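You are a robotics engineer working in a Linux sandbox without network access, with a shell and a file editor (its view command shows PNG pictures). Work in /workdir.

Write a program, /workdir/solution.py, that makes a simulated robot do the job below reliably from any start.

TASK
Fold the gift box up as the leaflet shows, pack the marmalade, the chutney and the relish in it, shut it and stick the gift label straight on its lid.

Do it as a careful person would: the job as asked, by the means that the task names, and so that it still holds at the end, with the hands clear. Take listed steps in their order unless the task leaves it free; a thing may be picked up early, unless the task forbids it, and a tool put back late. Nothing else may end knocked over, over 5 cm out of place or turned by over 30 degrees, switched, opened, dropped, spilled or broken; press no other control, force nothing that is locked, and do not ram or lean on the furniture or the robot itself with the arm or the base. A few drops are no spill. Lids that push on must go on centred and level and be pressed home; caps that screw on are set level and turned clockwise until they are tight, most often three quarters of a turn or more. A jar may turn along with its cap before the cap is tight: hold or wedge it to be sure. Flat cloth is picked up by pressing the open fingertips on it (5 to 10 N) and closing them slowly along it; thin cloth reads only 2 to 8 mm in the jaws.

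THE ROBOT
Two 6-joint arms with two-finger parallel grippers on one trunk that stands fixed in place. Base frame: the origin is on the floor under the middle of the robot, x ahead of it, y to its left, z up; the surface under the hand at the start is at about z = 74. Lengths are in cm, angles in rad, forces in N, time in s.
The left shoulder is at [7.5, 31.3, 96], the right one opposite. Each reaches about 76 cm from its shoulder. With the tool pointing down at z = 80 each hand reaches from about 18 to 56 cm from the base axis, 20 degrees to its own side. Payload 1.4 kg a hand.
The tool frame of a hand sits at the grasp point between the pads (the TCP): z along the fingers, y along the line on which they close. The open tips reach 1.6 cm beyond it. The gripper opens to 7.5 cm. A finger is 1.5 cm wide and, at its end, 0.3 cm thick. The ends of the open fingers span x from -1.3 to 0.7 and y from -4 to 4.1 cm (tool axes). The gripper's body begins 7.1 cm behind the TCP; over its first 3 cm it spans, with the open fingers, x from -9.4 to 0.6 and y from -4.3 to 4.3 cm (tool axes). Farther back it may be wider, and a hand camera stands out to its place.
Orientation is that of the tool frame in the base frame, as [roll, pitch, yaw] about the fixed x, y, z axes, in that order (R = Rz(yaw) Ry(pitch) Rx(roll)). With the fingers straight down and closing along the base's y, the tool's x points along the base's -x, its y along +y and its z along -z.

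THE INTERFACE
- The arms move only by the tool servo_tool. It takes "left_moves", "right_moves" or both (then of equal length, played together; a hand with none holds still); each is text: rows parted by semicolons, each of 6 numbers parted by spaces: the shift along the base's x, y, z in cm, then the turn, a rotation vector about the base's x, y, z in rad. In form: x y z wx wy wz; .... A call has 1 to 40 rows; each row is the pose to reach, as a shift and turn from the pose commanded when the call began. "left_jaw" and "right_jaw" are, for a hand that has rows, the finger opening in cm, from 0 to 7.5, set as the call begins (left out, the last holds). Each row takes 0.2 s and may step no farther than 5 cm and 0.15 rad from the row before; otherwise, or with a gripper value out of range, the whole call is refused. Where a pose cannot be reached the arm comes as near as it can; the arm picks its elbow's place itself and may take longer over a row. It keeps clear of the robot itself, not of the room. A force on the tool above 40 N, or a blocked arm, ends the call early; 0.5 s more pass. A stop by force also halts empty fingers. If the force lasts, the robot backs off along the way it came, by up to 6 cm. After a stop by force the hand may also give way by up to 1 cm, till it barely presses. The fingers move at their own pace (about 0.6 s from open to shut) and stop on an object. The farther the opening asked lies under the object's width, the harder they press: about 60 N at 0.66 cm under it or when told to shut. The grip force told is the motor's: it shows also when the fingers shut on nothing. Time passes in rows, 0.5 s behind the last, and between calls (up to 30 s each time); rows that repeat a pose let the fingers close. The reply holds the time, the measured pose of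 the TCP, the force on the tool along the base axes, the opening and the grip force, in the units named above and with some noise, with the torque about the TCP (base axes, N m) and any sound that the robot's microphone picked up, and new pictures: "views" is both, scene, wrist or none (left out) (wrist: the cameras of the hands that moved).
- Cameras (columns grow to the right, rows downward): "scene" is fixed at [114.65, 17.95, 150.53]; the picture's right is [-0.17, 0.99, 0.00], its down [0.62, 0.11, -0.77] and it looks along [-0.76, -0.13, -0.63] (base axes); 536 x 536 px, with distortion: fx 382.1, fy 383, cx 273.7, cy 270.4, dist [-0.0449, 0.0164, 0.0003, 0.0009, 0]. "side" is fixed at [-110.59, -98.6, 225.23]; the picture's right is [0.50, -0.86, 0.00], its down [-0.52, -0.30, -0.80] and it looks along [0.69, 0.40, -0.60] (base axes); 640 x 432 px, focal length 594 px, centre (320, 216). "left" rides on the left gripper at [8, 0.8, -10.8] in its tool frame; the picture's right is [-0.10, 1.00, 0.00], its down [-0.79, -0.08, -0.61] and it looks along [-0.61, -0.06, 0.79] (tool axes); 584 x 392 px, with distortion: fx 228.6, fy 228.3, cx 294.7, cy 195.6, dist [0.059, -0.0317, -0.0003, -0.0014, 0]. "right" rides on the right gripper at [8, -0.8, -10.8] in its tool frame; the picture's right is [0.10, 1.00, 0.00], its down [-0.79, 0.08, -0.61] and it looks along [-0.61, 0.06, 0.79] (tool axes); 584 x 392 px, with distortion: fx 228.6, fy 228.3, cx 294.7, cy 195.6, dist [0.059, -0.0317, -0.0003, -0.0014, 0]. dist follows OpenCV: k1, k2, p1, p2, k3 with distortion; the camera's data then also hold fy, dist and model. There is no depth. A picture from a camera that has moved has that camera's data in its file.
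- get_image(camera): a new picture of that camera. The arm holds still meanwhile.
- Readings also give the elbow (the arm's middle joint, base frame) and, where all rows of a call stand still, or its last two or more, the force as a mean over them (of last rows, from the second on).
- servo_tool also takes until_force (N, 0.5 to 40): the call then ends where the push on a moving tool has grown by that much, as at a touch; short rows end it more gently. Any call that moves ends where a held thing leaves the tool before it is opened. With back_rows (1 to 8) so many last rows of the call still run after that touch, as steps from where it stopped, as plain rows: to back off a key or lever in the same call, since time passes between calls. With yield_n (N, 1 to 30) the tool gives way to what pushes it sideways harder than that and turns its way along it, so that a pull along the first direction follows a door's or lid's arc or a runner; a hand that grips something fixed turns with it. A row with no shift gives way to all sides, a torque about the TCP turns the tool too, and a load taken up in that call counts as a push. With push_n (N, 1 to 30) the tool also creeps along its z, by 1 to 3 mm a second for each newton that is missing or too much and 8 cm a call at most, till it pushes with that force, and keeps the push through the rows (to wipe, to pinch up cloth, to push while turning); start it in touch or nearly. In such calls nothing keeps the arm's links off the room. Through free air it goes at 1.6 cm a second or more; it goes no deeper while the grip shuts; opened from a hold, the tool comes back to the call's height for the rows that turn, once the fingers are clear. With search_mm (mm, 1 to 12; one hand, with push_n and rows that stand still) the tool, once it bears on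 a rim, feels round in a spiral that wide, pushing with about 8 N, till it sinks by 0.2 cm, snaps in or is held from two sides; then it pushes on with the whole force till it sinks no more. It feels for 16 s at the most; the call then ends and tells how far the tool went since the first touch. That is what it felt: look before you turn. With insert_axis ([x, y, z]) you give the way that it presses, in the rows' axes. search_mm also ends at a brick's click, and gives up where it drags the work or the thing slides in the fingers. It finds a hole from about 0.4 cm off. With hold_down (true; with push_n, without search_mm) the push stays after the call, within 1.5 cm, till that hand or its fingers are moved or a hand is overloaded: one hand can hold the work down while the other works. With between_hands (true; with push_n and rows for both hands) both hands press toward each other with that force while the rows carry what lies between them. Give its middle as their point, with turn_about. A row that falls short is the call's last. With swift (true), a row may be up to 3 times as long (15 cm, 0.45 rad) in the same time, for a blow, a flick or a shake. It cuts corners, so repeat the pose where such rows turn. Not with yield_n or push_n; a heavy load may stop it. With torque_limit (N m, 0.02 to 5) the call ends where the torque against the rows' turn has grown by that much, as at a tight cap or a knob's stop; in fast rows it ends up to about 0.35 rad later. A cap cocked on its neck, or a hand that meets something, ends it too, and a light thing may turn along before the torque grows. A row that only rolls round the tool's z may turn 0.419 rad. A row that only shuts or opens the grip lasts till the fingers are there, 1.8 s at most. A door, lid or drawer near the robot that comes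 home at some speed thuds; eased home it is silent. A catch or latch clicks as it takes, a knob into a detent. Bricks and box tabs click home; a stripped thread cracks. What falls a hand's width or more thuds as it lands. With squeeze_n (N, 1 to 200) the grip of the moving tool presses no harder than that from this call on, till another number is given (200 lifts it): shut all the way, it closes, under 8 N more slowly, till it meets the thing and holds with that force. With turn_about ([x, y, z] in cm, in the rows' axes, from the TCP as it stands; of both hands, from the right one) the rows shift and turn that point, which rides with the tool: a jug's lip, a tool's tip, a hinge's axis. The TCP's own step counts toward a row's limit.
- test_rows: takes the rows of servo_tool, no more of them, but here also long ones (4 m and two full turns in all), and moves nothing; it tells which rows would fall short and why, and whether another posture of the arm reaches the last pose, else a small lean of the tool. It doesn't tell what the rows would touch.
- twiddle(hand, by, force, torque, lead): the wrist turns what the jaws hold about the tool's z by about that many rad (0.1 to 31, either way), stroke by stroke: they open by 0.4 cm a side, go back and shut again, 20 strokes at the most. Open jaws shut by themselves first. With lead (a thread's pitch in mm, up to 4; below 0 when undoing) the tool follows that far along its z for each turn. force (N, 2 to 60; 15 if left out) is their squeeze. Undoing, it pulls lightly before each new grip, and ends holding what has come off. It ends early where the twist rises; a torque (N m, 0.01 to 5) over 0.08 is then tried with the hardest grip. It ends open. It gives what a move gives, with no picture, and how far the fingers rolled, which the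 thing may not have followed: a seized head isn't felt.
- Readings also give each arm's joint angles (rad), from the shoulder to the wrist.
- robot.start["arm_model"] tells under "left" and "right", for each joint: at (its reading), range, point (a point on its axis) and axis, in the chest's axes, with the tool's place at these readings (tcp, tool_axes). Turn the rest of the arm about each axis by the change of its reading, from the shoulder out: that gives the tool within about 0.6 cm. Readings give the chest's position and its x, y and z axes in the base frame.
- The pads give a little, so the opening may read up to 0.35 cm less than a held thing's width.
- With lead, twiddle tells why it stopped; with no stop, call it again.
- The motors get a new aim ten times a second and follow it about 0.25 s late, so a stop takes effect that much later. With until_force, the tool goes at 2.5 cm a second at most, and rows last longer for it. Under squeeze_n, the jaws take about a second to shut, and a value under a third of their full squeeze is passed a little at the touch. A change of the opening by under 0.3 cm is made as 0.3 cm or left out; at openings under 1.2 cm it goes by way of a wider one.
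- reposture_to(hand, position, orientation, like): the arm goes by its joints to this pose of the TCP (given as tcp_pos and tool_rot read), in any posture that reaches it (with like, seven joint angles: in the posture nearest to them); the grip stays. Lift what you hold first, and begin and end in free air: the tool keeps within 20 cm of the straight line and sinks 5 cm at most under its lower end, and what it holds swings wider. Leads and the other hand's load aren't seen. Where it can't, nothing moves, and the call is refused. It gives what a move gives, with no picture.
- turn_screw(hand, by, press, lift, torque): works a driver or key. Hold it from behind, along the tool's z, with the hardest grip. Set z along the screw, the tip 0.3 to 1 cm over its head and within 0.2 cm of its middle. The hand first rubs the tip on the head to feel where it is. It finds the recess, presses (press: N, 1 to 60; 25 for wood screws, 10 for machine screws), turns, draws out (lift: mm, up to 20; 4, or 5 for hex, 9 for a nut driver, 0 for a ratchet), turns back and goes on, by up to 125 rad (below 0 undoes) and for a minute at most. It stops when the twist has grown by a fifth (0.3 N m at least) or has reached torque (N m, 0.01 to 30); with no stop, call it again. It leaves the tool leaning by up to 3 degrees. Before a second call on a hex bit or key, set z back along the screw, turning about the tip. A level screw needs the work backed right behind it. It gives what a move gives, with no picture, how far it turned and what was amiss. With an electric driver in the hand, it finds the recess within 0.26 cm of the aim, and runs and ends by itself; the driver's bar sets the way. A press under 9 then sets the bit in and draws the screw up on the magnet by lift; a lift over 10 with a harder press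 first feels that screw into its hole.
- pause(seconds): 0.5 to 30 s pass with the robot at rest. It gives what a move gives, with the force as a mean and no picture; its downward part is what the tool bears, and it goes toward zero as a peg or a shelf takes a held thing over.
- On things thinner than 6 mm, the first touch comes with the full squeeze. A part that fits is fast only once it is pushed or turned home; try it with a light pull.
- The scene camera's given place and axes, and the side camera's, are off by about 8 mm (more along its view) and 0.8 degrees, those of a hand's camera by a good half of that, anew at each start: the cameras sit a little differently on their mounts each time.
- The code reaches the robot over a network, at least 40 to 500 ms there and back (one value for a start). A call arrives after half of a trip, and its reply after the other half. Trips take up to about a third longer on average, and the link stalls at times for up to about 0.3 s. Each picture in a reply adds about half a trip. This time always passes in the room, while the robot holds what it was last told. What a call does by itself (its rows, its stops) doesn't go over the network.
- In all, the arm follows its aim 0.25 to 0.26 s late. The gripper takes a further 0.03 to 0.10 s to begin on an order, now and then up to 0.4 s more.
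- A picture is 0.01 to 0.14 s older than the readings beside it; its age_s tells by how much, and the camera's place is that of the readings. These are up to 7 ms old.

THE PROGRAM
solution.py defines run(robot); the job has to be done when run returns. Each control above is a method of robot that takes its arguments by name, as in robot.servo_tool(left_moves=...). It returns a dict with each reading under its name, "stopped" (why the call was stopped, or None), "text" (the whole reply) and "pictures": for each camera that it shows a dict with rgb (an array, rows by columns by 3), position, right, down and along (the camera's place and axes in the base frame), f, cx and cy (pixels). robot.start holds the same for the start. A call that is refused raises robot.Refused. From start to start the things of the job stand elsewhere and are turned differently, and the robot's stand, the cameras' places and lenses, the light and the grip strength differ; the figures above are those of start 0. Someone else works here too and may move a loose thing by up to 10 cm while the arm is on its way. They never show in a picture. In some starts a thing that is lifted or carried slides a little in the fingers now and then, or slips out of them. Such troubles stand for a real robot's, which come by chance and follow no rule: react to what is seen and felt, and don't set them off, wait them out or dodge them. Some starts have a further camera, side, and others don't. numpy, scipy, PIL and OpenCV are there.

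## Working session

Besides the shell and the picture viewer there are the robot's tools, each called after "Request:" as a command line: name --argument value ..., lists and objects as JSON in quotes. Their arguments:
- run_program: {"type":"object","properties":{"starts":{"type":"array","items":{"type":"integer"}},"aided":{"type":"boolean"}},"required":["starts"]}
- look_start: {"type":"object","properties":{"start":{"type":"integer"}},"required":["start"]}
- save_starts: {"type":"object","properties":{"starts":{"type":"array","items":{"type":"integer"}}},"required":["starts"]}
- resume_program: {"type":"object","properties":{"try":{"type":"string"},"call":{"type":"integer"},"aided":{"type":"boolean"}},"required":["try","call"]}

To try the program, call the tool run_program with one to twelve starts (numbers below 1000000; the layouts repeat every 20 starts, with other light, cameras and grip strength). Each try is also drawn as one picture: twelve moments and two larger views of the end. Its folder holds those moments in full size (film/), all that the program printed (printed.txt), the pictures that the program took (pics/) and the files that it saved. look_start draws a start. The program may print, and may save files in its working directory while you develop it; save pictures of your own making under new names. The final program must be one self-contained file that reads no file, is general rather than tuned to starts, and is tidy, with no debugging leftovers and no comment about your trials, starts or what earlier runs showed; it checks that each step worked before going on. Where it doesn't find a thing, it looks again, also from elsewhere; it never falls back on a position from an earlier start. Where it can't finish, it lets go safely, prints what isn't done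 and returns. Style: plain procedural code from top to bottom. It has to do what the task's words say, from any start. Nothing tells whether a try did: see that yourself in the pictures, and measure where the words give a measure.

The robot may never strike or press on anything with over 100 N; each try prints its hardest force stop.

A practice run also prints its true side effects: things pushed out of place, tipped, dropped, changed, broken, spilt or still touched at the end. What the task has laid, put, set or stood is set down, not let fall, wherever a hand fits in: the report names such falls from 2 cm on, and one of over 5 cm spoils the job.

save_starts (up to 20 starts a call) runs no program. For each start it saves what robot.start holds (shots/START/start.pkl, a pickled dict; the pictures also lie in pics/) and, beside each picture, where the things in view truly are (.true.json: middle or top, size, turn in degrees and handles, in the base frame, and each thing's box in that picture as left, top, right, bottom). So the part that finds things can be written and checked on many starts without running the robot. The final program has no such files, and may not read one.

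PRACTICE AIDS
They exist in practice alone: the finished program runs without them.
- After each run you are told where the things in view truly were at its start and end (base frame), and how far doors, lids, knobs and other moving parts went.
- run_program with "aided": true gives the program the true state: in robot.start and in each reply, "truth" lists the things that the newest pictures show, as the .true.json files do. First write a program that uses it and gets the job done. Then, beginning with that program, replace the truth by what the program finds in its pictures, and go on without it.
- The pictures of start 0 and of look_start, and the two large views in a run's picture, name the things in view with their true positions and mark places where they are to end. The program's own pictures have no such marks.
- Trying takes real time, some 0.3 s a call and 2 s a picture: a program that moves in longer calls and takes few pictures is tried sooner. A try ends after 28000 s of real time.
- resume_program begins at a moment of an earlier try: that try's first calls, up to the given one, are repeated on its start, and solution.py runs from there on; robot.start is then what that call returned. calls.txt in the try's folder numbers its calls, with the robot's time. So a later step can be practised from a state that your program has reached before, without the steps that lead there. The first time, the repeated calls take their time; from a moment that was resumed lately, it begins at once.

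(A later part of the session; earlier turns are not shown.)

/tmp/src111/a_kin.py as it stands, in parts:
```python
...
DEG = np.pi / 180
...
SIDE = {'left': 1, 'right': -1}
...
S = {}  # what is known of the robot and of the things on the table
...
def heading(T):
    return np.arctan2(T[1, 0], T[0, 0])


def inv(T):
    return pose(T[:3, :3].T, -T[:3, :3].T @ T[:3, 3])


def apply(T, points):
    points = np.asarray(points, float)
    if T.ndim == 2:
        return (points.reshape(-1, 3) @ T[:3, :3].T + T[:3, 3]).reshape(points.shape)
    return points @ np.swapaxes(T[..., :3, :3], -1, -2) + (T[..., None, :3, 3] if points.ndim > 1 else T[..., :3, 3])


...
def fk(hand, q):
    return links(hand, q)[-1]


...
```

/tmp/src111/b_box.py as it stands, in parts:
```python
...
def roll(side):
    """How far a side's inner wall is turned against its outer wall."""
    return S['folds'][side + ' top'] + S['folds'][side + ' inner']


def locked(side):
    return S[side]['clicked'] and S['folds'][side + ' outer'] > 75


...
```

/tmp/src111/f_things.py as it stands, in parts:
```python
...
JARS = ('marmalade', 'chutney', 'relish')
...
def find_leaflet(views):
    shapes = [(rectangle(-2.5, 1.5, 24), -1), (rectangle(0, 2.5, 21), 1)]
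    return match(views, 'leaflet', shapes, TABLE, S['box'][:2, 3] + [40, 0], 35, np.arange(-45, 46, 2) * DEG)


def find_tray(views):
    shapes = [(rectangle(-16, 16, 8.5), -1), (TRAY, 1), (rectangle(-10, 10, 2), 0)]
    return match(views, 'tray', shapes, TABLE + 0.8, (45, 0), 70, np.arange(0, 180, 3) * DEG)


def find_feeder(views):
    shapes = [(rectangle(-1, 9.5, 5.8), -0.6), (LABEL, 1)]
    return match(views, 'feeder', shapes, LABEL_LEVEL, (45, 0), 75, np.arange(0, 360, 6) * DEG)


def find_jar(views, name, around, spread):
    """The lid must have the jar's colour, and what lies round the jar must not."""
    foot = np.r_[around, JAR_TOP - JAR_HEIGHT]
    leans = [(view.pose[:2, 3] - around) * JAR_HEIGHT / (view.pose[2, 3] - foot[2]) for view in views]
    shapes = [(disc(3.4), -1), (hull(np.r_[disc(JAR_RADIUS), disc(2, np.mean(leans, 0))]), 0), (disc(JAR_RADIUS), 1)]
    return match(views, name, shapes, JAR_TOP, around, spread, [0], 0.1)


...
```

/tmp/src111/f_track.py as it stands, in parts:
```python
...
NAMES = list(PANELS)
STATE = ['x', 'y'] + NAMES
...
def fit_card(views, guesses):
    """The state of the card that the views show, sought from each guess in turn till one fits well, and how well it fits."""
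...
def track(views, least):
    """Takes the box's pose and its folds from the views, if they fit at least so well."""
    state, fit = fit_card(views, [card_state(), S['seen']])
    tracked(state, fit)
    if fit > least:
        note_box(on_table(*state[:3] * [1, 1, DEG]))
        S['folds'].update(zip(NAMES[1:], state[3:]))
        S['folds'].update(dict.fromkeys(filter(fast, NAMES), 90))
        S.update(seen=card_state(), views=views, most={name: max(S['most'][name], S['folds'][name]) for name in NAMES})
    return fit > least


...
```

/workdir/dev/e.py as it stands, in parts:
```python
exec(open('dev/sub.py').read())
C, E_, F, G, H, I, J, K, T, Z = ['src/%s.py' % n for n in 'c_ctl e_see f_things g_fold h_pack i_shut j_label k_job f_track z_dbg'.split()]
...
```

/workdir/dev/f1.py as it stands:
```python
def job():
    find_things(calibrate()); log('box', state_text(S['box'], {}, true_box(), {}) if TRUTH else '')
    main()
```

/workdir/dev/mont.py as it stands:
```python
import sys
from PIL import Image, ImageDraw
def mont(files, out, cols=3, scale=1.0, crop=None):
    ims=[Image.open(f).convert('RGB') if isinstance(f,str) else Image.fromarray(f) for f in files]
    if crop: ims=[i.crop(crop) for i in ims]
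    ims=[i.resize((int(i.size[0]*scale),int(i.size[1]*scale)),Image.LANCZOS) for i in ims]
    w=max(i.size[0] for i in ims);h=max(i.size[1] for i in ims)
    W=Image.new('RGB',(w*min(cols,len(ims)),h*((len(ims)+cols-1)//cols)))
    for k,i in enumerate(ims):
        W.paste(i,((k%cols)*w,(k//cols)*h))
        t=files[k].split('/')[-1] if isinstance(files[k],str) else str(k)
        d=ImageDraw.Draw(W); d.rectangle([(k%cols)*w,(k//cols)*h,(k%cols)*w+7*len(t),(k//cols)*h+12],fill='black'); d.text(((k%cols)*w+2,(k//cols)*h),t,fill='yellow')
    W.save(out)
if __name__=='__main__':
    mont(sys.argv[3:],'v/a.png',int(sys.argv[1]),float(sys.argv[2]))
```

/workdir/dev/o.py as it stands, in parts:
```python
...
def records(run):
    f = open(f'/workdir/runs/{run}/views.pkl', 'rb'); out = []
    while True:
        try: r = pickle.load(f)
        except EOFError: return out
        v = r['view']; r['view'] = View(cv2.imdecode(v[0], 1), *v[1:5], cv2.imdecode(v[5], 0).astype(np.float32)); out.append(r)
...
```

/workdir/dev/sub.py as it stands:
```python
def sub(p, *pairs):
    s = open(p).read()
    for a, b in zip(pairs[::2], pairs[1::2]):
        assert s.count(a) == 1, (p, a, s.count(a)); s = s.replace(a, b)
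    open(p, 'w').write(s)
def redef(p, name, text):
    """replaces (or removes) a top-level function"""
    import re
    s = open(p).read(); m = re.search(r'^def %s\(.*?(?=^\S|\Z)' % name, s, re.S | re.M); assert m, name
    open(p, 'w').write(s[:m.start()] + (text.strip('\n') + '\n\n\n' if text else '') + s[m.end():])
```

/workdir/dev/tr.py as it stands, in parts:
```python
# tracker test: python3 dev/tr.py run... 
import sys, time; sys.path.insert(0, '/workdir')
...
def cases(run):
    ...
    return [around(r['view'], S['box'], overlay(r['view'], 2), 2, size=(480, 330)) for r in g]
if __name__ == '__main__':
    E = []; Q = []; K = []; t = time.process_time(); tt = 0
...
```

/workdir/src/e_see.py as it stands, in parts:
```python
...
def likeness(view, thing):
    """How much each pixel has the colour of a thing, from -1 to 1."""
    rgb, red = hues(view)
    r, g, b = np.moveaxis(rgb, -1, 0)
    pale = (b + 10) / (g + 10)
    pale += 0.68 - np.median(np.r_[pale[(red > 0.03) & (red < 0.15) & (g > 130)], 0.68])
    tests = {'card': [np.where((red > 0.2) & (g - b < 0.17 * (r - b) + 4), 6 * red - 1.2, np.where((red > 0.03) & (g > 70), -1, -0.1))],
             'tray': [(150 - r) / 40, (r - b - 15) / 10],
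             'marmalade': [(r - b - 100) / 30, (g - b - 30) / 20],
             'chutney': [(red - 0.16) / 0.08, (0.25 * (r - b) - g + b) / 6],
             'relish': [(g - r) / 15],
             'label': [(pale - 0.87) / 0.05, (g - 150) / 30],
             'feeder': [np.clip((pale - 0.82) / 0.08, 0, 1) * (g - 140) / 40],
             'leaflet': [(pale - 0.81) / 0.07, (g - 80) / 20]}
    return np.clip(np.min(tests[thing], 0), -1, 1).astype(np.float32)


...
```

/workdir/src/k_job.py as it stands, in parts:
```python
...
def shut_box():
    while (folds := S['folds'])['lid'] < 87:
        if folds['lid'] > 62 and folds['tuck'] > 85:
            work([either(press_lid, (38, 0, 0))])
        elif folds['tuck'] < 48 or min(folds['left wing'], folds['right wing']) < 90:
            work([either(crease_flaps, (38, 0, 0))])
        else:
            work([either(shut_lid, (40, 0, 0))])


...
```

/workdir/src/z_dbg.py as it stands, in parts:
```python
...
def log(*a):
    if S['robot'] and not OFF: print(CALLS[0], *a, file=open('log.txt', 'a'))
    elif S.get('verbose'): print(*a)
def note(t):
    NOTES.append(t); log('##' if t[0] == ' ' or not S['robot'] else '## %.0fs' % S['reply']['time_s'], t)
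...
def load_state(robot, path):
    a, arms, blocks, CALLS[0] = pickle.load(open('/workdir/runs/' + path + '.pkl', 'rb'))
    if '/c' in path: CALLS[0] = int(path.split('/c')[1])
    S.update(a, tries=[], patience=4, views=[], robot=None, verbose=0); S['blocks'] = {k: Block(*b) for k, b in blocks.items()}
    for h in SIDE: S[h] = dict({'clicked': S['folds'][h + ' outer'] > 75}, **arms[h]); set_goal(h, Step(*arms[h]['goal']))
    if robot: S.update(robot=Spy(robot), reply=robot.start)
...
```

```bash
cd /workdir && ./lg 111 23 220 | awk '$1>=770' | sed 's/a move ended early: stopped in//; s/(the readings.*//' | head -48; cat dev/js.py; python3 dev/js.py 111 | cut -c1-330
```

```text
780 ## > q0.67 42 -4 -10 (0.2 2.2 -1) rbe=68(81) TRUE lfe=90
780 no room: the right hand has no room to raise its side
780 ## 1378s move [42 6 0] c0.8 n0
780 take the box l 1.87 (-2.0 9.5 3.4 z+2+0-9 x-9-0-2)
784 glance 0.60 [-0.03 -0.1 ]
786 wall at [-1.74 9.51 3.46] lag [-0.26 -0.02 -0.02] rot [-0. 1. -0.] F [0. 0. 2.] gap 0.89 34.5
797 ## > q0.65 42 5 -1 (0.0 -0.8 -1) 
797 ## 1401s raise_side r 
797 raise its side r 0.76 (-4.9 -21.6 2.6 z+6+3-6 x-4+8-0)
797 hold l 0.11 (0.0 4.4 0.3 z+0-3-9 x-0+9-3)
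801 glance 0.51 [0.05 0.04] [-0.17 0. ]
807 at [-4.57 -12.15 11.03] lag [0.02 -0.35 -0.15] rot [-0. -0. -1.] F [3. 5. -1.] gap 5.47 0.0
808 42 5 -1 (-0.2 0.1 0) li=96(90) lt=83(90) tilt 0
820 ## > q0.64 42 5 -1 (0.0 0.1 -0) ri=38(11) ro=0(39) TRUE lt=83
820 ## 1447s raise_side r 
820 raise its side r 0.92 (-3.6 -20.1 3.8 z+6+3-6 x-4+8-0)
820 hold l -0.24 (-3.5 4.5 0.3 z+1-2-9 x-9+2-1)
824 glance 0.53 [-0.1 0.02] [0.02 0.13]
830 at [-4.81 -10.28 10.46] lag [0.26 -0.4 0.1 ] rot [-0. -0. -1.] F [3. 4. -3.] gap 5.47 0.0
831 42 5 -1 (-0.2 -0.0 0) li=97(90) lt=83(90) tilt 0
843 ## > q0.66 42 5 -1 (-0.0 -0.0 0) ri=45(38) ro=0(39) TRUE lt=83
843 ## 1490s raise_side r 
843 raise its side r 0.87 (-3.6 -19.7 4.3 z+6+3-6 x-4+8-0)
843 hold l -0.24 (-3.5 4.5 0.3 z+1-2-9 x-9+2-1)
847 glance 0.49 [-0.07 -0. ] [0.08 0.06]
853 at [-4.75 -9.69 10.42] lag [0.2 -0.52 -0.11] rot [-1. -0. -1.] F [1. 4. -2.] gap 5.47 0.0
854 42 5 -1 (-0.2 -0.0 0) li=97(90) lt=83(90) rfe=70(73) tilt 0
866 ## > q0.64 42 5 -1 (0.0 0.0 -0) ro=0(39)
866 ## 1531s raise_side r 
866 raise its side r 0.78 (-3.6 -19.6 4.4 z+6+3-6 x-4+8-0)
866 hold l -0.24 (-3.5 4.5 0.3 z+1-2-9 x-9+2-1)
870 glance 0.50 [-0.04 0.05] [0.27 0.21]
876 at [-4.61 -9.4 10.52] lag [0.06 -0.73 -0.26] rot [-1. -0. -1.] F [3. 4. -2.] gap 5.47 0.0
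877 42 5 -2 (-0.2 -0.1 -0) li=97(90) lt=83(90) tilt 0
889 ## > q0.65 42 5 -2 (-0.0 -0.0 -0) ro=0(39)
889 no room: a step fails again and again
889 ## 1573s move [38 6 0] c0.8 n1
889 take the box l 2.45 (0.0 9.5 3.4 z+4-0-8 x-8-0-4)
893 glance 0.57 [0.02 -0.07]
895 wall at [0.05 9.49 3.53] lag [-0.05 -0. -0.09] rot [0. 1. -0.] F [1. -1. 2.] gap 0.9 26.6
906 ## > q0.59 38 6 -0 (0.5 0.0 -0) 
906 ## 1593s raise_side r 
906 raise its side r 0.79 (-3.8 -19.6 4.1 z+6+2-7 x-4+8-0)
906 hold l -0.24 (-3.5 4.5 0.3 z+1-2-9 x-9+2-1)
910 glance 0.55 [0.05 0.05] [-0.17 -0.04]
916 at [-4.78 -9.5 10.1 ] lag [0.23 -0.5 0.07] rot [-0. -0. -1.] F [1. 4. -2.] gap 5.47 0.1
917 38 6 0 (-0.3 -0.0 0) li=98(90) lt=82(90) tilt 0
929 ## > q0.63 38 6 -0 (-0.0 0.1 0) ro=0(39)
import sys,glob,re
for f in sorted(glob.glob('runs/%s_start*/log.txt'%sys.argv[1]),key=lambda f:int(f.split('start')[1].split('/')[0])):
    out=[]
    for l in open(f):
        w=l.split()
        if len(w)>3 and w[1]=='##' and w[2].endswith('s'):
            n={'pinch_up':'p','sweep_over':'sw','raise_back':'RB','fold_ear':'','raise_side':'RS','close_side':'CS','move':'mv','pack_jar':'J','shut_lid':'SH','press_lid':'PL','move_label':'LB','push_over':'PO'}.get(w[3],w[3])
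            if n=='TROUBLE': out.append('!%s[%s]'%(w[0],' '.join(w[5:9])))
            elif n=='mv': out.append('mv')
            elif n in('p','','J'): out.append(n+w[5][:3])
            else: out.append(n+w[4])
        elif 'click' in l and '!!' in l: out.append('*')
    print(f.split('start')[1].split('/')[0]+':',' '.join(out))
20: pli pri mv pfro pfro swl ptuc RBr !185[move ended early: stopped]
21: pri mv pli pli pli pfro pfro swl mv ptuc ptuc RBl rfe rbe mv lfe lbe mv RSr CSr * mv RSl CSl * Jmar Jchu Jrel mv crease_flapsl SHl PLl LBr !694[label is not to] LBr !707[label is not to] mv LBr !734[label is not to] LBr !747[label is not to]
22: pri mv pli pfro pfro ptuc mv swl mv RBr lfe lbe mv rfe rbe mv RSr CSr * mv !409[wall is not in] mv !425[wall is not in] mv !441[wall is not in] mv !457[wall is not in] mv !473[wall is not in] mv !489[wall is not in] mv !505[wall is not in] mv !521[wall is not in] mv !537[wall is not in] mv !553[wall is not in] mv !569[wall i
23: pli pli pli pri ptuc ptuc ptuc ptuc mv pfro pfro pfro pfro pfro pfro swl ptuc !336[move ended early: stopped] ptuc ptuc ptuc mv ptuc ptuc RBr lfe mv rfe rbe mv lbe lbe mv RSl mv CSl CSl * mv RSr RSr RSr RSr mv RSr RSr RSr RSr mv RSr RSr RSr RSr mv RSr
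24: pli mv pri ptuc ptuc RBr mv pfro swl mv pfro swl lfe lbe rfe rbe mv RSr CSr !414[walls are not upright] CSr CSr * mv RSl CSl * Jmar Jchu Jrel mv crease_flapsl SHl mv mv mv mv mv mv mv mv mv mv mv mv mv mv
25: pli pri pfro pfro swr ptuc RBl lbe rfe rbe mv lfe RSr CSr * RSl CSl * Jmar Jchu Jrel crease_flapsl SHl PLl PLl PLl PLl
27: pli pri pfro pfro ptuc RBr mv swl lfe lbe rfe rbe RSl mv RSl CSl * mv RSr CSr * Jmar !476[marmalade does not stay] Jmar !495[marmalade does not stay] Jmar !514[marmalade does not stay] Jmar !533[marmalade does not stay] mv Jmar !569[marmalade does not stay] Jmar !588[marmalade does not stay] Jmar !607[marmalade does not stay
30: pli pri pfro pfro swl ptuc ptuc RBl lfe lbe rfe rbe mv RSl CSl * RSr CSr * Jmar Jchu Jrel crease_flapsl SHl SHl PLl PLl PLl PLl
31: pli pri pfro pfro pfro pfro !139[survey a move ended] pfro swl mv ptuc ptuc RBr lfe lbe rbe mv rfe RSr CSr * RSl CSl * Jmar Jchu Jrel crease_flapsr crease_flapsl SHl PLl PLl PLl PLl
33: pli pri pri pfro swl pfro swl ptuc ptuc RBr !231[move ended early: stopped] RBr lfe lfe lfe lbe rbe mv rfe RSl CSl * RSr !480[box has been moved] RSr CSr * Jmar Jchu Jrel crease_flapsl SHl PLl PLl PLl PLl
34: pri mv pli pli pli pli mv ptuc ptuc RBr mv pfro pfro swl swl lfe rfe rbe mv lbe mv RSl CSl * mv RSr CSr * Jmar Jchu Jrel !640[relish does not stay] Jrel crease_flapsr SHl PLl PLl PLl PLl
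39: pri mv pli mv pfro pfro swr ptuc ptuc RBl lbe rfe rbe mv lfe RSl CSl * mv RSr CSr * Jmar Jchu Jrel crease_flapsl crease_flapsl SHl PLl PLl PLl PLl
```

```bash
cd /workdir && cat > dev/rs.py <<'E'
# state before each job of a kind: python3 dev/rs.py raise_side 108 111
exec(open('dev/o.py').read())
import os,re
for run in sys.argv[2:]:
  for d in sorted(glob.glob('runs/%s_*'%run)):
    L=open(d+'/log.txt').read().split('\n'); cs=sorted(int(os.path.basename(f)[1:-4]) for f in glob.glob(d+'/c*.pkl')); out=[]
    for l in L:
        w=l.split()
        if len(w)>4 and w[3]==sys.argv[1]:
            c=int(w[0]); h={'l':'left','r':'right'}[w[4]]; a=[x for x in cs if x<=c][-1]; b=[x for x in cs if x>c]
            if not b: continue
            f=pickle.load(open(d+'/c%d.pkl'%a,'rb'))[0]['folds']; g=pickle.load(open(d+'/c%d.pkl'%b[0],'rb'))[0]['folds']
            out.append('w%.0f/%.0f e%.0f/%.0f i%.0f -> o%.0f i%.0f'%(f['front'],f['back'],f[h+' front ear'],f[h+' back ear'],f[h+' inner']+f[h+' top'],g[h+' outer'],g[h+' inner']+g[h+' top']))
    print(d[5:],' | '.join(out))
E
python3 dev/rs.py raise_side 108 111 | cut -c1-190
```

```text
108_start0 
108_start10 w59/57 e88/93 i12 -> o47 i18
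108_start12 w58/46 e84/80 i13 -> o45 i17 | w87/87 e89/81 i13 -> o43 i20
108_start15 w59/54 e83/81 i11 -> o43 i16 | w88/91 e97/88 i11 -> o42 i15
108_start17 w57/52 e93/79 i12 -> o45 i16 | w88/90 e90/86 i15 -> o41 i28
108_start19 w63/50 e86/81 i12 -> o47 i7 | w87/86 e97/97 i14 -> o46 i16
108_start3 
108_start5 w59/53 e93/78 i12 -> o42 i21 | w88/87 e86/81 i11 -> o42 i22
108_start6 w58/55 e92/82 i13 -> o47 i14 | w88/86 e88/80 i13 -> o41 i24
108_start7 w61/46 e93/81 i12 -> o45 i17 | w88/86 e90/89 i12 -> o43 i14
108_start8 w59/66 e89/91 i12 -> o46 i17 | w89/90 e92/79 i14 -> o36 i30
108_start9 w58/56 e86/87 i13 -> o41 i25 | w87/86 e93/86 i12 -> o47 i15
111_start20 
111_start21 w58/55 e88/82 i13 -> o44 i17 | w87/87 e84/83 i12 -> o44 i19
111_start22 w60/52 e86/83 i12 -> o44 i20
111_start23 w60/55 e91/84 i12 -> o43 i18 | w89/87 e73/68 i11 -> o0 i38 | w88/87 e72/68 i38 -> o0 i45 | w89/87 e73/68 i45 -> o0 i46 | w88/87 e72/68 i46 -> o0 i48 | w89/88 e73/67 i49 -> o0 i51
111_start24 w60/52 e87/87 i12 -> o44 i19 | w88/86 e91/84 i12 -> o38 i25
111_start25 w60/55 e94/83 i12 -> o44 i18 | w90/89 e93/82 i0 -> o41 i22
111_start27 w58/52 e87/81 i12 -> o-0 i11 | w59/53 e87/81 i11 -> o44 i17 | w88/91 e95/86 i13 -> o44 i23
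111_start30 w61/55 e91/88 i13 -> o44 i20 | w88/86 e95/90 i13 -> o43 i17
111_start31 w60/53 e92/83 i14 -> o45 i29 | w88/86 e89/86 i15 -> o43 i25
111_start33 w59/50 e91/83 i10 -> o42 i21 | w88/86 e92/85 i15 -> o-0 i11 | w88/86 e93/84 i11 -> o44 i20
111_start34 w62/53 e92/80 i15 -> o43 i21 | w88/86 e92/87 i11 -> o45 i20
111_start39 w60/54 e85/83 i13 -> o46 i19 | w88/90 e94/83 i11 -> o43 i17
```

```bash
cd /workdir && grep -h "click" runs/111_*/log.txt | sed -E 's/^[0-9]+ //' | sort | uniq -c; grep -n "click" runs/111_start22/log.txt runs/111_start30/log.txt; ./lg 111 22 200 | awk '$1>=383 && $1<=420' | cut -c1-170; ./lg 111 30 200 | awk '$1>=415' | grep "> q" | cut -c1-150
```

```text
     20 !! heard: click, click
runs/111_start22/log.txt:142:391 !! heard: click, click
runs/111_start30/log.txt:125:355 !! heard: click, click
runs/111_start30/log.txt:150:415 !! heard: click, click
384 at [-0.13 -9.85 3.51] lag [0.13 -0.37 0.13] rot [-1. 0. 0.] F [-4. -4. 3.] gap 4.4 0.9
385 46 -4 -2 (0.2 -0.1 0) rbe=90(85) ri=34(17) ro=90(40) rt=96(-0) tilt 0
386 at [0.03 -9.45 3.76] lag [-0.03 -0.51 0.08] rot [-1. 0. 0.] F [-2. -1. 1.] gap 1.86 52.2
387 at [0.08 -9.54 5.12] lag [-0.08 -0.63 0.52] rot [-2. -0. 0.] F [0. 3. -4.] gap 1.58 17.1
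388 at [0.11 -9.27 5.42] lag [-0.11 -0.69 0.22] rot [-2. 0. 0.] F [-0. 1. -4.] gap 1.44 59.1
389 at [0.07 -9.1 6.11] lag [-0.07 -0.86 -0.77] rot [-7. -2. 1.] F [-6. -10. 14.] gap 1.47 58.8
390 at [0.03 -9.54 5.89] lag [-0.03 -0.42 -0.55] rot [-5. -2. 1.] F [-4. -10. 13.] gap 1.44 59.2
391 !! heard: click, click
391 at [-0.24 -9.46 5.13] lag [0.24 -0.71 0.51] rot [-1. -1. -1.] F [5. 5. -3.] gap 1.42 1.2
391 at [-0.24 -9.46 5.13] lag [0.24 -0.71 0.51] rot [-1. -1. -1.] F [5. 5. -3.] gap 1.42 1.2
392 46 -4 -2 (0.1 0.0 0) back=89(85) lbe=102(93) rbe=90(85) ri=99(17) ro=89(40) rt=70(-0) tilt 2
403 ## > q0.50 46 -4 -2 (-0.0 -0.0 0) back=65(85) front=76(91) TRUE ro=50 rt=53 ri=57
403 no room: the left hand has no room to raise its side
403 ## 811s move [42 -15 -24] c0.8 n5
403 take the box r 2.91 (-2.0 -9.5 3.4 z+0+0-9 x-9+0+0)
407 glance 0.52 [-0.14 0.12]
409 ## 824s TROUBLE the wall is not in the hand
419 ## > q0.48 46 2 -2 (0.5 6.0 -0) TRUE rbe=66 rt=41 ri=43 rfe=66
419 no room: the left hand has no room to raise its side
419 ## 833s move [42 -15 -24] c0.8 n5
419 take the box r 2.22 (-2.0 -9.5 3.4 z+0+0-9 x-9+0+0)
426 ## > q0.58 40 -7 1 (-0.9 0.1 2) 
447 ## > q0.49 41 -7 1 (0.0 -0.0 -0) 
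468 ## > q0.51 41 -7 1 (0.0 0.0 0) 
489 ## > q0.49 41 -7 1 (-0.0 0.0 -0) 
534 ## > q0.45 41 -8 2 (0.0 -0.5 1) lid=-8(0) TRUE rt=59 ri=69
561 ## > q0.58 41 -8 2 (-0.1 -0.2 -1) lid=46(91) rw=123(105) tuck=68(90) TRUE ro=82 rt=58 ri=66
589 ## > q0.45 40 -8 0 (-0.2 0.3 -1) lid=84(91) tuck=95(90) TRUE ri=62 lid=91 tuck=88
605 ## > q0.45 40 -8 0 (0.0 0.0 0) lid=84(91) tuck=94(90) TRUE ri=62 lid=91 tuck=88
621 ## > q0.52 40 -8 1 (-0.0 -0.0 0) lid=84(91) tuck=94(90) TRUE ri=61 lid=91 tuck=88
637 ## > q0.51 40 -8 0 (0.0 0.1 -0) lid=84(91) tuck=94(90) TRUE ri=61 lid=91 tuck=88
654 ## > q0.54 41 -8 0 (0.3 -0.2 -0) tuck=84(90) TRUE ri=62 off 0.3 -0.1 -0.6
```

```bash
cd /workdir && cat > /tmp/t1.py <<'E'
src=open('dev/tr.py').read().split("if __name__")[0]; exec(src)
for run in sys.argv[1:]:
    was={h:False for h in SIDE}
    for g,st0,tr in cases(run.replace('_','_start')):
        for h in SIDE:
            now=roll(h)>170 and S['folds'][h+' outer']==90; new=now and not was[h]; S[h]['clicked']=was[h] and now; was[h]=now; S[h]['new']=new
        for h in SIDE:
            if S[h]['new']:
                st,q=fit_card([r['view'] for r in g],g[0]['guesses']); k=[STATE.index(n) for n in (h+' outer',h+' top',h+' inner','front','back')]
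                print(run,g[-1]['call'],h[0],'%.2f'%q,st[k].round(),tr[k].round(),(st-tr)[:3].round(1))
E
export OMP_NUM_THREADS=1; python3 /tmp/t1.py 111_21 111_22 111_23 111_24 111_25 111_27 > /tmp/a & python3 /tmp/t1.py 111_30 111_31 111_33 111_34 111_39 108_5 > /tmp/b; wait; cat /tmp/a /tmp/b
```

```text
111_21 443 r 0.56 [89. 56. 95. 87. 87.] [90. 82. 97. nan nan] [-0.1  0.2  0.1]
111_21 521 l 0.55 [90. 95. 93. 89. 88.] [nan 81. 98. nan nan] [-0.1  0.1  0.3]
111_22 403 r 0.55 [52. 42. 66. 77. 65.] [50. 53. 57. nan nan] [-0.2 -0.  -0.1]
111_23 729 l 0.55 [49. 47. 64. 75. 67.] [51. 37. 73. nan nan] [ 0.2  0.  -0.2]
111_23 780 l 0.65 [89. 56. 93. 88. 88.] [90. 84. 95. nan nan] [ 0.2 -0.1  0.1]
111_24 484 r 0.54 [49. 39. 69. 76. 65.] [49. 37. 72. nan nan] [ 0.  -0.   0.1]
111_24 541 r 0.59 [ 90. 100.  86.  87.  86.] [ 90.  79. 100.  nan  nan] [ 0.  -0.  -0.4]
111_24 616 l 0.55 [91. 57. 74. 89. 88.] [90. 93. nan nan nan] [ 0.1  0.1 -0.4]
111_25 349 r 0.62 [91. 90. 89. 90. 89.] [nan 80. nan nan nan] [-0.  -0.1 -0. ]
111_25 407 l 0.55 [90. 88. 87. 90. 88.] [90. 85. nan nan nan] [ 0.  -0.1 -0.6]
111_27 389 l 0.57 [89. 96. 89. 88. 90.] [90. 89. 90. nan nan] [ 0.1  0.  -0.7]
111_27 464 r 0.55 [90. 86. 85. 89. 89.] [90. 88. 91. nan nan] [ 0.3  0.1 -0.8]
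111_30 367 l 0.58 [90. 93. 94. 89. 86.] [90. 92. 87. nan nan] [0.  0.  0.3]
111_30 426 r 0.58 [91. 92. 87. 89. 87.] [ 90.  70. 106.  nan  nan] [ 0.2 -0.   0.3]
111_31 453 r 0.50 [90. 77. 83. 88. 87.] [ 90.  78. 101.  nan  nan] [0.3 0.  0.1]
111_31 511 l 0.52 [93. 30. 63. 94. 88.] [90. 85. 94. nan nan] [ 0.2 -0.1  0. ]
111_33 476 l 0.67 [91. 46. 71. 88. 86.] [ 90.  77. 102.  nan  nan] [ 0.2 -0.   0.1]
111_33 545 r 0.64 [90. 94. 92. 90. 89.] [90. 88. 91. nan nan] [0.1 0.1 0. ]
111_34 507 l 0.54 [91. 44. 79. 87. 87.] [ 90.  78. 101.  nan  nan] [ 0.1  0.1 -0.2]
111_34 582 r 0.56 [90. 62. 83. 90. 88.] [90. 86. 93. nan nan] [ 0.2  0.1 -0.3]
111_39 403 l 0.61 [89. 53. 78. 88. 90.] [90. 88. nan nan nan] [ 0.1 -0.1 -0.2]
111_39 478 r 0.59 [90. 92. 90. 89. 88.] [90. 83. 96. nan nan] [ 0.1  0.  -0.1]
108_5 384 r 0.64 [90. 90. 90. 87. 87.] [ 90.  78. 101.  nan  nan] [ 0.1 -0.2 -0.6]
108_5 463 l 0.57 [92. 94. 93. 89. 90.] [nan 73. nan nan nan] [ 0.1 -0.2 -0.2]
```

```bash
cd /workdir && cat > /tmp/e1.py <<'E'
exec(open('dev/sub.py').read())
redef('src/b_box.py','fast','''
def shut():
    return S['folds']['lid'] > 78


def fast(name):
    """Whether a crease, which is hard to see, is held at a right angle by the locked sides or the shut lid."""
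    side = name.split()[0]
    if name == 'tuck' or 'wing' in name:
        return shut() and S['seen'][STATE.index('lid')] > 78
    return all(map(locked, SIDE)) if name in ('front', 'back') else side in SIDE and locked(side) and 'outer' not in name
''')
E
python3 /tmp/e1.py; ./mk dev/f1.py
cat > /tmp/t2.py <<'E'
src=open('dev/tr.py').read().split("if __name")[0]; exec(src)
for run in sys.argv[1:]:
    n=0; O=[]
    for g,st0,tr in cases(run.replace('_','_start')):
        for h in SIDE: S[h]['clicked']=roll(h)>170 and S['folds'][h+' outer']==90
        G=g[0]['guesses']; S['seen']=G[-1]
        if not any(S[h]['clicked'] for h in SIDE) or n>7: continue
        if st0[STATE.index('lid')]>78:
            for x in G:
                if x[STATE.index('lid')]>78:
                    for nm in ('lid','tuck','left wing','right wing'): x[STATE.index(nm)]=90
        else: n+=run[-2:] in ('22','23','27')
        st,q=fit_card([r['view'] for r in g],G); k=[STATE.index(h+' outer') for h in SIDE if S[h]['clicked']]
        O+=list(st[k])
        if st[k].min()<82: print(run,g[-1]['call'],'%.2f'%q,st[k].round(),tr[k].round(),(st-tr)[:3].round(1))
        if st0[STATE.index('lid')]>78: n+=3; print(run,g[-1]['call'],'%.2f'%q,'lid',st[STATE.index('lid')].round(),tr[STATE.index('lid')],(st-tr)[:3].round(1))
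    print(run,np.round(np.percentile(O,[0,50,100])))
E
export OMP_NUM_THREADS=1; python3 /tmp/t2.py 111_21 111_22 111_23 111_24 111_25 > /tmp/a & python3 /tmp/t2.py 111_30 111_31 111_33 111_34 111_39 > /tmp/b; wait; cat /tmp/a /tmp/b
```

```text
111_21 671 0.47 lid 93.0 91.2 [-0.2  0.1 -0.3]
111_21 688 0.48 lid 96.0 91.5 [-0.1  0.   0.1]
111_21 701 0.47 lid 88.0 91.5 [-0.1  0.  -0.1]
111_21 [89. 90. 93.]
111_22 403 0.52 [51.] [50.] [-0.1 -0.  -0.1]
111_22 [51. 96. 97.]
111_23 [ 89.  90. 105.]
111_24 484 0.52 [50.] [49.] [ 0.1 -0.   0.1]
111_24 766 0.46 lid 88.0 91.2 [-0.1 -0.  -0.5]
111_24 794 0.53 lid 87.0 91.5 [-0.1  0.   0.2]
111_24 808 0.55 lid 87.0 91.5 [-0.  -0.  -0.4]
111_24 [50. 91. 92.]
111_25 541 0.44 lid 84.0 91.2 [-0.1 -0.1 -0.3]
111_25 557 0.43 lid 87.0 91.2 [ 0.  -0.1 -0.7]
111_25 573 0.46 lid 87.0 91.5 [-0.  -0.1 -0.3]
111_25 [89. 90. 93.]
111_30 561 0.58 lid 46.0 45.3 [ 0. -0.  0.]
111_30 589 0.49 lid 94.0 91.2 [ 0.  -0.1 -0.5]
111_30 [83. 91. 92.]
111_31 670 0.39 lid 84.0 91.2 [ 0.2 -0.1  0.5]
111_31 [90. 91. 92.]
111_33 683 0.54 lid 84.0 91.2 [ 0. -0. -0.]
111_33 [90. 91. 92.]
111_34 744 0.44 lid 84.0 91.2 [0.  0.  0.1]
111_34 [90. 91. 92.]
111_39 639 0.55 lid 85.0 91.2 [-0.1 -0.2  0.1]
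111_39 [90. 90. 91.]
```

```bash
cd /workdir && cat > dev/mv.py <<'E'
# things that changed place during runs: python3 dev/mv.py 111
import pickle,glob,sys,numpy as np
np.set_printoptions(precision=1,suppress=True)
n=0
for run in sys.argv[1:]:
  for d in sorted(glob.glob('runs/%s_*/views.pkl'%run)):
    f=open(d,'rb'); last={}; out=[]; n+=1
    while True:
        try: r=pickle.load(f)
        except EOFError: break
        for k,t in r.get('truth',{}).items():
            if 'centre' in t:
                c=np.array(t['centre']); note=(r.get('note') or [''])[0]
                if k in last and np.linalg.norm(c-last[k])>1.5 and not ('gift box' in k and note) and not (k in('marmalade','chutney','relish') and r['folds']['left outer']>80 and r['folds']['right outer']>80): out.append((r['call'],k,c-last[k],note[:14]))
                last[k]=c
    if out: print(d[5:-10],*out[:4])
print(n, list(last))
E
python3 dev/mv.py 101 102 107 108 111; grep -h "cal " runs/111_*/log.txt runs/108_*/log.txt | awk '{printf "%s %s; ", $3,$4}'; ls runs/111_start21/; head -c 600 runs/111_start21/calls.txt
```

```text
101_start13 (98, 'gift label', array([1.1, 1.7, 0. ]), 'pinch_up r ri')
60 ['gift box', 'marmalade', 'chutney', 'relish', 'gift label', 'gift box left lid wing', 'gift box left outer wall', 'gift box back wall', 'gift box left back ear', 'gift box left wall top', 'gift box lid', 'gift box tuck flap', 'gift box right lid wing', 'gift box right back ear', 'gift box left inner wall', 'gift box front wall', 'gift box left front ear', 'label feeder', 'gift box right outer wall', 'jar tray', 'gift box right front ear', 'gift box right wall top', 'gift box right inner wall', 'gift box leaflet']
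1.23 n=12; 1.27 n=12; 0.94 n=10; 1.23 n=12; 1.01 n=12; 1.25 n=12; 1.41 n=12; 1.06 n=12; 0.93 n=12; 0.91 n=12; 1.15 n=12; 0.95 n=12; c117.pkl
c136.pkl
c154.pkl
c180.pkl
c194.pkl
c212.pkl
c230.pkl
c261.pkl
c281.pkl
c301.pkl
c316.pkl
c336.pkl
c356.pkl
c370.pkl
c393.pkl
c439.pkl
c456.pkl
c479.pkl
c48.pkl
c517.pkl
c538.pkl
c558.pkl
c579.pkl
c596.pkl
c62.pkl
c640.pkl
c667.pkl
c684.pkl
c697.pkl
c710.pkl
c724.pkl
c737.pkl
c81.pkl
c99.pkl
calls.txt
film
film.png
log.txt
pics
printed.txt
solution.py
views.pkl
1 0.8 s reposture_to
2 1.6 s reposture_to
3 4.2 s servo_tool
4 9.0 s servo_tool
5 9.1 s get_image
6 11.5 s servo_tool
7 11.6 s get_image
8 15.1 s servo_tool
9 15.1 s get_image
10 17.3 s servo_tool
11 17.4 s get_image
12 19.8 s servo_tool
13 19.9 s get_image
14 22.0 s servo_tool
15 22.1 s get_image
16 25.5 s servo_tool
17 29.1 s servo_tool
18 29.2 s get_image
19 31.6 s servo_tool
20 31.7 s get_image
21 35.1 s servo_tool
22 35.2 s get_image
23 38.0 s servo_tool
24 38.1 s get_image
25 40.9 s servo_tool
26 41.0 s get_image
27 43.1 s servo_tool
28 43.2 s get_image
29 47.8 s servo_tool
30 49.2 s rep
```

```bash
cd /workdir && python3 - <<'E'
import glob,re
for f in sorted(glob.glob('runs/1[01][178]_start*/log.txt')):
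    last=''
    for l in open(f):
        m=re.search(r'> q\S+ \S+ \S+ \S+ \((\S+) (\S+) (\S+)\)',l)
        if m and (float(m[1])**2+float(m[2])**2>5 or abs(float(m[3]))>9) and 'move [' not in last: print(f[5:-8],last[:50],'|',l[:60].strip())
        elif '##' in l and not m and 'TROUBLE' not in l: last=l.strip()
E
```

```text
101_start10 268 ## 551s fold_ears r ('right front ear', 'right | 288 ##   > q0.08 41 13 51 (9.3 7.4 29) back=17(52) front=58(
101_start10 268 ## 551s fold_ears r ('right front ear', 'right | 295 ##   > q0.09 35 20 49 (5.9 15.9 27) lfe=94(83) li=-60(10
101_start10 268 ## 551s fold_ears r ('right front ear', 'right | 302 ##   > q0.20 44 11 46 (11.4 4.8 25) front=47(64) lfe=10(
101_start5 209 ## 405s fold_ears l ('left back ear',) | 226 ##   > q0.50 36 5 8 (2.3 -2.0 -17) back=69(53) lbe=26(82
101_start7 226 ## 439s fold_ears r ('right front ear', 'right | 248 ##   > q0.50 38 -6 -2 (4.2 -1.8 5) back=54(59) front=80(
101_start7 305 ## 622s close_side l | 326 ##   > q0.50 45 -6 -36 (6.4 0.7 -34) front=75(90) lbe=91
101_start8 121 ## 201s sweep_over l front | 146 ##   > q0.55 44 -5 1 (2.4 0.7 -13) front=58(78) lfe=85(1
107_start0 457 ## 849s close_side r | 493 ##   > q0.06 23 -13 23 (-15.7 -15.5 25) front=80(88) li=
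107_start0 457 ## 849s close_side r | 500 ##   > q0.04 54 -8 -1 (15.0 -9.5 2) back=100(87) front=1
107_start0 457 ## 849s close_side r | 507 ##   > q0.05 39 6 -2 (-0.4 3.4 0) back=95(87) lid=21(-22
107_start0 457 ## 849s close_side r | 514 ##   > q0.05 57 -11 -2 (17.4 -12.1 0) back=81(87) lbe=11
107_start1 474 ## 994s close_side r | 504 ##   > q0.04 52 3 -3 (10.8 10.8 1) front=109(88) rbe=104
107_start1 474 ## 994s close_side r | 511 ##   > q0.08 58 1 38 (16.2 8.6 42) back=76(86) front=128
107_start1 474 ## 994s close_side r | 518 ##   > q0.08 58 -1 21 (16.8 6.6 24) back=96(86) front=10
107_start1 474 ## 994s close_side r | 525 ##   > q0.06 58 -20 -16 (17.5 -11.9 -12) back=103(86) fr
107_start10 388 ## 769s close_side l | 437 ##   > q0.44 38 -4 14 (-2.3 -0.4 14) front=88(92) lbe=85
107_start10 459 ## 932s close_side r | 492 ##   > q0.06 52 5 6 (15.9 5.6 -8) back=70(85) front=78(8
107_start10 459 ## 932s close_side r | 499 ##   > q0.04 56 8 22 (19.9 6.9 9) back=101(85) front=109
107_start10 459 ## 932s close_side r | 506 ##   > q0.04 49 -4 26 (10.2 -3.0 12) back=93(85) lo=105(
107_start10 459 ## 932s close_side r | 513 ##   > q0.07 54 14 17 (19.7 13.4 4) back=77(85) front=10
107_start11 491 ## 1034s close_side l | 527 ##   > q0.35 37 -13 6 (-3.4 -6.8 3) lbe=80(88) li=60(21)
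107_start12 435 ## 792s close_side r | 465 ##   > q0.05 54 13 -4 (14.4 13.3 -4) back=105(87) front=
107_start12 435 ## 792s close_side r | 479 ##   > q0.04 41 2 28 (1.2 2.2 28) back=98(87) front=83(8
107_start13 371 ## 883s close_side l | 420 ##   > q0.54 39 -1 10 (-1.4 -1.6 11) back=90(86) lfe=87(
107_start13 442 ## 1078s close_side r | 482 ##   > q0.06 53 13 -31 (16.5 12.2 -41) back=97(88) lw=20
107_start13 442 ## 1078s close_side r | 492 ##   > q0.11 37 4 22 (-0.8 6.1 13) back=106(88) front=10
107_start13 442 ## 1078s close_side r | 499 ##   > q0.06 36 5 27 (-1.8 7.0 18) back=102(88) front=10
107_start14 628 ## 1115s close_side r | 668 ##   > q0.05 49 -22 41 (9.3 -16.3 40) lfe=107(90) lid=-2
107_start14 628 ## 1115s close_side r | 675 ##   > q0.02 48 -24 -17 (7.6 -18.3 -18) back=103(86) lo=
107_start14 628 ## 1115s close_side r | 682 ##   > q0.09 53 -23 20 (13.0 -17.2 20) lbe=106(90) rbe=9
107_start5 107 ## 180s sweep_over r front | 133 ##   > q0.57 38 10 48 (4.3 0.4 24) front=22(78)
107_start5 342 ## 628s close_side l | 391 ##   > q0.48 38 -1 16 (-2.5 -0.9 14) lfe=84(89) li=62(90
107_start6 390 ## 728s close_side r | 430 ##   > q0.06 56 3 6 (18.2 1.4 0) back=81(86) front=104(8
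107_start6 390 ## 728s close_side r | 437 ##   > q0.04 42 13 40 (5.3 13.2 34) back=101(86) front=1
107_start6 390 ## 728s close_side r | 444 ##   > q0.04 54 14 2 (17.2 12.5 -3) front=115(88) lfe=95
107_start7 445 ## 837s close_side r | 488 ##   > q0.11 46 -11 -18 (6.9 -8.3 -19) back=105(87) lid=
107_start7 445 ## 837s close_side r | 495 ##   > q0.14 49 -11 -18 (9.3 -8.3 -19) back=96(87) front
107_start7 445 ## 837s close_side r | 502 ##   > q0.13 46 -9 -13 (6.8 -6.4 -14) back=101(87) lbe=8
107_start9 429 ## 808s close_side l | 462 ##   > q0.05 51 -21 31 (13.0 -10.7 38) back=93(89) front
107_start9 429 ## 808s close_side l | 472 ##   > q0.07 52 8 32 (9.5 18.1 39) back=106(89) front=96
107_start9 429 ## 808s close_side l | 479 ##   > q0.05 56 2 -6 (14.6 12.1 1) back=103(89) front=10
107_start9 429 ## 808s close_side l | 486 ##   > q0.07 53 8 34 (10.5 18.3 41) back=99(89) front=58
108_start10 373 ## 725s close_side l | 410 ##   > q0.31 42 -9 4 (2.1 -2.0 3) back=103(92) li=52(20)
108_start12 120 ## 193s raise_back r | 144 ##   > q0.69 27 -2 -10 (-4.0 0.4 -3) tuck=47(20)
108_start19 318 ## 612s sweep_over r front | 344 ##   > q0.56 40 4 47 (4.6 -1.1 25) front=24(78)
108_start19 344 ## 662s sweep_over r front | 370 ##   > q0.53 43 5 63 (2.7 -1.2 15) front=44(78) ri=23(14
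108_start19 702 ## 1409s shut_lid l | 725 ##   > q0.46 37 6 13 (-4.4 0.3 14) lfe=84(90) lw=0(95) l
108_start5 107 ## 181s sweep_over r front | 133 ##   > q0.57 37 9 44 (3.8 0.2 20) front=21(78)
108_start7 188 ## 350s sweep_over l front | 214 ##   > q0.54 43 -9 -28 (3.5 1.0 -20) front=44(78)
108_start8 350 ## 617s close_side l | 399 ##   > q0.41 39 -11 10 (-1.9 -1.0 13) lbe=85(92) lfe=84(
111_start34 272 ## 490s sweep_over l front | 298 ##   > q0.56 45 1 -45 (3.8 1.1 -22) front=40(78) li=17(1
111_start39 349 ## 626s close_side l | 403 ##   > q0.63 39 -4 13 (-1.4 -1.1 11) rbe=83(91)
```

```bash
cd /workdir
cat > /tmp/e2.py <<'E'
exec(open('dev/sub.py').read())
redef('src/b_box.py','fast','''
def fast(name):
    """Whether a crease that is hard to see is held at a right angle by the locked sides."""
    side = name.split()[0]
    return all(map(locked, SIDE)) if name in ('front', 'back') else side in SIDE and locked(side) and name.endswith(('ear', 'top', 'inner'))
''')
sub('src/e_see.py',"""    pale += 0.68 - np.median(np.r_[pale[(red > 0.03) & (red < 0.15) & (g > 130)], 0.68])
""","""    table = np.median(np.r_[pale[(red > 0.03) & (red < 0.15) & (g > 130)], 0.7])
    white = (pale - table) / max(0.98 - table, 0.1)
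""","[(pale - 0.87) / 0.05,","[(white - 0.6) / 0.17,","np.clip((pale - 0.82) / 0.08, 0, 1)","np.clip((white - 0.47) / 0.27, 0, 1)","[(pale - 0.81) / 0.07,","[(white - 0.43) / 0.23,")
sub('src/f_track.py',"""        S['folds'].update(dict.fromkeys(filter(fast, NAMES), 90))
""","""        S['folds'].update(dict.fromkeys([*filter(fast, NAMES), *(side + ' outer' for side in filter(locked, SIDE)), *['lid', 'tuck'] * shut()], 90))
""")
sub('src/b_box.py',"return S['folds']['lid'] > 78","return bool(S['folds']['lid'] > 78)")
E
python3 /tmp/e2.py; ./mk dev/f1.py
cat > dev/t6.py <<'E'
# first finding of things on recorded runs
exec(open('dev/o.py').read())
import os
def err(T, f, t, m=360): 
    return '%.1f/%.0f(%.2f)' % (np.linalg.norm(T[:2,3]-t['centre'][:2]), (heading(T) / DEG - t['yaw'] -90 + m / 2) % m - m / 2, f)
for d in sorted(glob.glob('runs/%s_*'%sys.argv[1])):
    d=os.path.basename(d); R=records(d); c=min(int(os.path.basename(f)[1:-4]) for f in glob.glob('runs/%s/c*.pkl'%d)); load_state(None,'%s/c%d'%(d,c))
    for h in SIDE: S[h]['base']=S[h]['stand']
    T={}
    for r in R[:60][::-1]: T.update(r['truth'])
    vs=[r['view']._replace(pose=fk(n,r['q'][n]+S[n]['offset'])@S[n]['mount'] if n in SIDE else S['cameras'][n]) for r in R if not r['note'] for n in [r['view'].name] if n in SIDE or n in S['cameras']]
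    S['box']=next(r['box'] for r in R if r['note'])
    lf,tr,fd=find_leaflet(vs),find_tray(vs),find_feeder(vs)
    print(d,len(vs),'leaf',apply(inv(lf[0]),T['gift box leaflet']['centre'])[:2].round(1),'%.2f'%lf[1],'tray',err(*tr,T['jar tray'],90),'feed',err(*fd,T['gift label']),*['%.1f(%.2f)'%(np.linalg.norm(j[0][:2,3]-T[n]['centre'][:2]),j[1]) for n in JARS for j in [find_jar(vs,n,tr[0][:2,3],20)]])
E
export OMP_NUM_THREADS=1; python3 dev/t6.py 111 > /tmp/a 2>&1 & python3 dev/t6.py 108 > /tmp/b 2>&1; wait; cat /tmp/a /tmp/b
```

```text
111_start20 14 leaf [ 9.4 -1. ] 0.78 tray 0.4/-1(0.66) feed 0.6/-3(0.79) 0.2(0.56) 1.0(0.72) 0.6(0.80)
Traceback (most recent call last):
  File "/workdir/dev/t6.py", line 14, in <module>
    print(d,len(vs),'leaf',apply(inv(lf[0]),T['gift box leaflet']['centre'])[:2].round(1),'%.2f'%lf[1],'tray',err(*tr,T['jar tray'],90),'feed',err(*fd,T['gift label']),*['%.1f(%.2f)'%(np.linalg.norm(j[0][:2,3]-T[n]['centre'][:2]),j[1]) for n in JARS for j in [find_jar(vs,n,tr[0][:2,3],20)]])
                                            ~^^^^^^^^^^^^^^^^^^^^
KeyError: 'gift box leaflet'
108_start0 14 leaf [ 9.3 -0.5] 0.49 tray 0.4/-4(0.46) feed 0.5/-3(0.78) 2.1(0.22) 0.6(0.67) 0.4(0.79)
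Traceback (most recent call last):
  File "/workdir/dev/t6.py", line 14, in <module>
    print(d,len(vs),'leaf',apply(inv(lf[0]),T['gift box leaflet']['centre'])[:2].round(1),'%.2f'%lf[1],'tray',err(*tr,T['jar tray'],90),'feed',err(*fd,T['gift label']),*['%.1f(%.2f)'%(np.linalg.norm(j[0][:2,3]-T[n]['centre'][:2]),j[1]) for n in JARS for j in [find_jar(vs,n,tr[0][:2,3],20)]])
                                            ~^^^^^^^^^^^^^^^^^^^^
KeyError: 'gift box leaflet'
```

```bash
cd /workdir && python3 - <<'E'
exec(open('dev/sub.py').read())
sub('dev/t6.py',"    for r in R[:60][::-1]: T.update(r['truth'])\n","    for r in R[::-1]: T.update(r['truth'])\n","apply(inv(lf[0]),T['gift box leaflet']['centre'])[:2].round(1)","apply(inv(lf[0]),T['gift box leaflet']['centre'])[:2].round(1) if 'gift box leaflet' in T else (lf[0]-S['blocks']['leaflet'].pose)[:2,3]","err(*tr,T['jar tray'],90)","err(*tr,T['jar tray'],90) if 'jar tray' in T else '%.2f'%tr[1]")
E
export OMP_NUM_THREADS=1; python3 dev/t6.py 111 > /tmp/a 2>&1 & python3 dev/t6.py 108 > /tmp/b 2>&1; wait; cat /tmp/a /tmp/b | cut -c1-150
```

```text
111_start20 14 leaf [ 9.4 -1. ] 0.78 tray 0.4/-1(0.66) feed 0.6/-3(0.79) 0.2(0.56) 1.0(0.72) 0.6(0.80)
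111_start21 14 leaf [9.1 0.2] 0.72 tray 0.2/1(0.51) feed 0.2/1(0.86) 0.4(0.81) 0.3(0.74) 0.2(0.85)
111_start22 14 leaf [9. 0.] 0.61 tray 0.4/0(0.66) feed 0.4/2(0.86) 0.2(0.83) 0.4(0.78) 0.5(0.67)
111_start23 14 leaf [ 9. -5.] 0.55 tray 0.2/-5(0.63) feed 0.2/0(0.77) 0.2(0.56) 0.7(0.77) 0.6(0.85)
111_start24 14 leaf [ 9.1 -0.6] 0.71 tray 0.3/2(0.74) feed 0.7/1(0.81) 0.4(0.61) 0.4(0.82) 0.2(0.88)
111_start25 14 leaf [9.2 0.3] 0.72 tray 0.9/0(0.52) feed 0.4/6(0.83) 1.1(0.45) 1.3(0.78) 1.0(0.78)
111_start27 14 leaf [9.4 0.6] 0.85 tray 0.7/1(0.49) feed 0.3/8(0.80) 0.5(0.48) 0.7(0.71) 0.6(0.78)
111_start30 14 leaf [ 9.2 -1.5] 0.66 tray 0.9/1(0.75) feed 0.4/1(0.81) 0.4(0.67) 0.4(0.76) 0.1(0.82)
111_start31 14 leaf [9.4 1.2] 0.45 tray 0.9/-1(0.58) feed 0.6/2(0.87) 0.6(0.56) 0.6(0.72) 0.7(0.73)
111_start33 14 leaf [ 9.1 -1.1] 0.90 tray 0.8/2(0.59) feed 0.2/5(0.80) 0.3(0.43) 0.2(0.75) 0.1(0.80)
111_start34 14 leaf [9.2 0.2] 0.71 tray 1.2/-6(0.45) feed 0.5/5(0.84) 0.4(0.71) 0.7(0.46) 0.6(0.72)
111_start39 14 leaf [27.6 32.3] 0.20 tray 1.1/2(0.51) feed 0.2/7(0.78) 0.4(0.57) 1.1(0.74) 0.7(0.80)
108_start0 14 leaf [ 9.3 -0.5] 0.49 tray 0.4/-4(0.46) feed 0.5/-3(0.78) 2.1(0.22) 0.6(0.67) 0.4(0.79)
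108_start10 14 leaf [-0.5  1.5] 0.56 tray 1.3/-2(0.58) feed 0.4/1(0.75) 0.2(0.66) 0.5(0.75) 0.2(0.81)
108_start12 14 leaf [0. 0.] 0.49 tray 1.4/-2(0.44) feed 0.5/-2(0.86) 0.1(0.37) 1.0(0.80) 0.9(0.80)
108_start15 14 leaf [9.2 1.3] 0.74 tray 0.5/-1(0.55) feed 1.2/3(0.74) 0.1(0.78) 0.3(0.77) 0.3(0.75)
108_start17 14 leaf [-6.  0.] 0.17 tray 0.3/-7(0.49) feed 0.4/1(0.82) 0.4(0.59) 0.5(0.69) 0.6(0.79)
108_start19 14 leaf [9.1 0.3] 0.47 tray 1.6/-4(0.46) feed 0.4/1(0.80) 0.8(0.71) 1.1(0.72) 0.6(0.79)
108_start3 14 leaf [ 8.6 -0.2] 0.32 tray 0.2/-8(0.42) feed 0.2/0(0.81) 0.3(0.37) 0.7(0.76) 0.7(0.78)
108_start5 14 leaf [0. 0.] 0.76 tray 1.2/0(0.57) feed 0.4/6(0.83) 0.7(0.55) 1.4(0.77) 0.7(0.71)
108_start6 14 leaf [ 0.5 -1.5] 0.57 tray 0.6/-1(0.66) feed 0.3/-4(0.84) 0.4(0.56) 0.7(0.76) 0.5(0.83)
108_start7 14 leaf [ 8.9 -0.4] 0.74 tray 0.2/1(0.55) feed 0.3/-4(0.83) 0.5(0.66) 0.7(0.75) 0.6(0.82)
108_start8 14 leaf [0. 0.] 0.45 tray 1.1/2(0.57) feed 0.5/0(0.84) 0.4(0.51) 0.8(0.72) 0.5(0.79)
108_start9 14 leaf [0. 0.] 0.87 tray 0.4/0(0.41) feed 0.2/2(0.84) 0.3(0.55) 0.8(0.58) 0.6(0.75)
```

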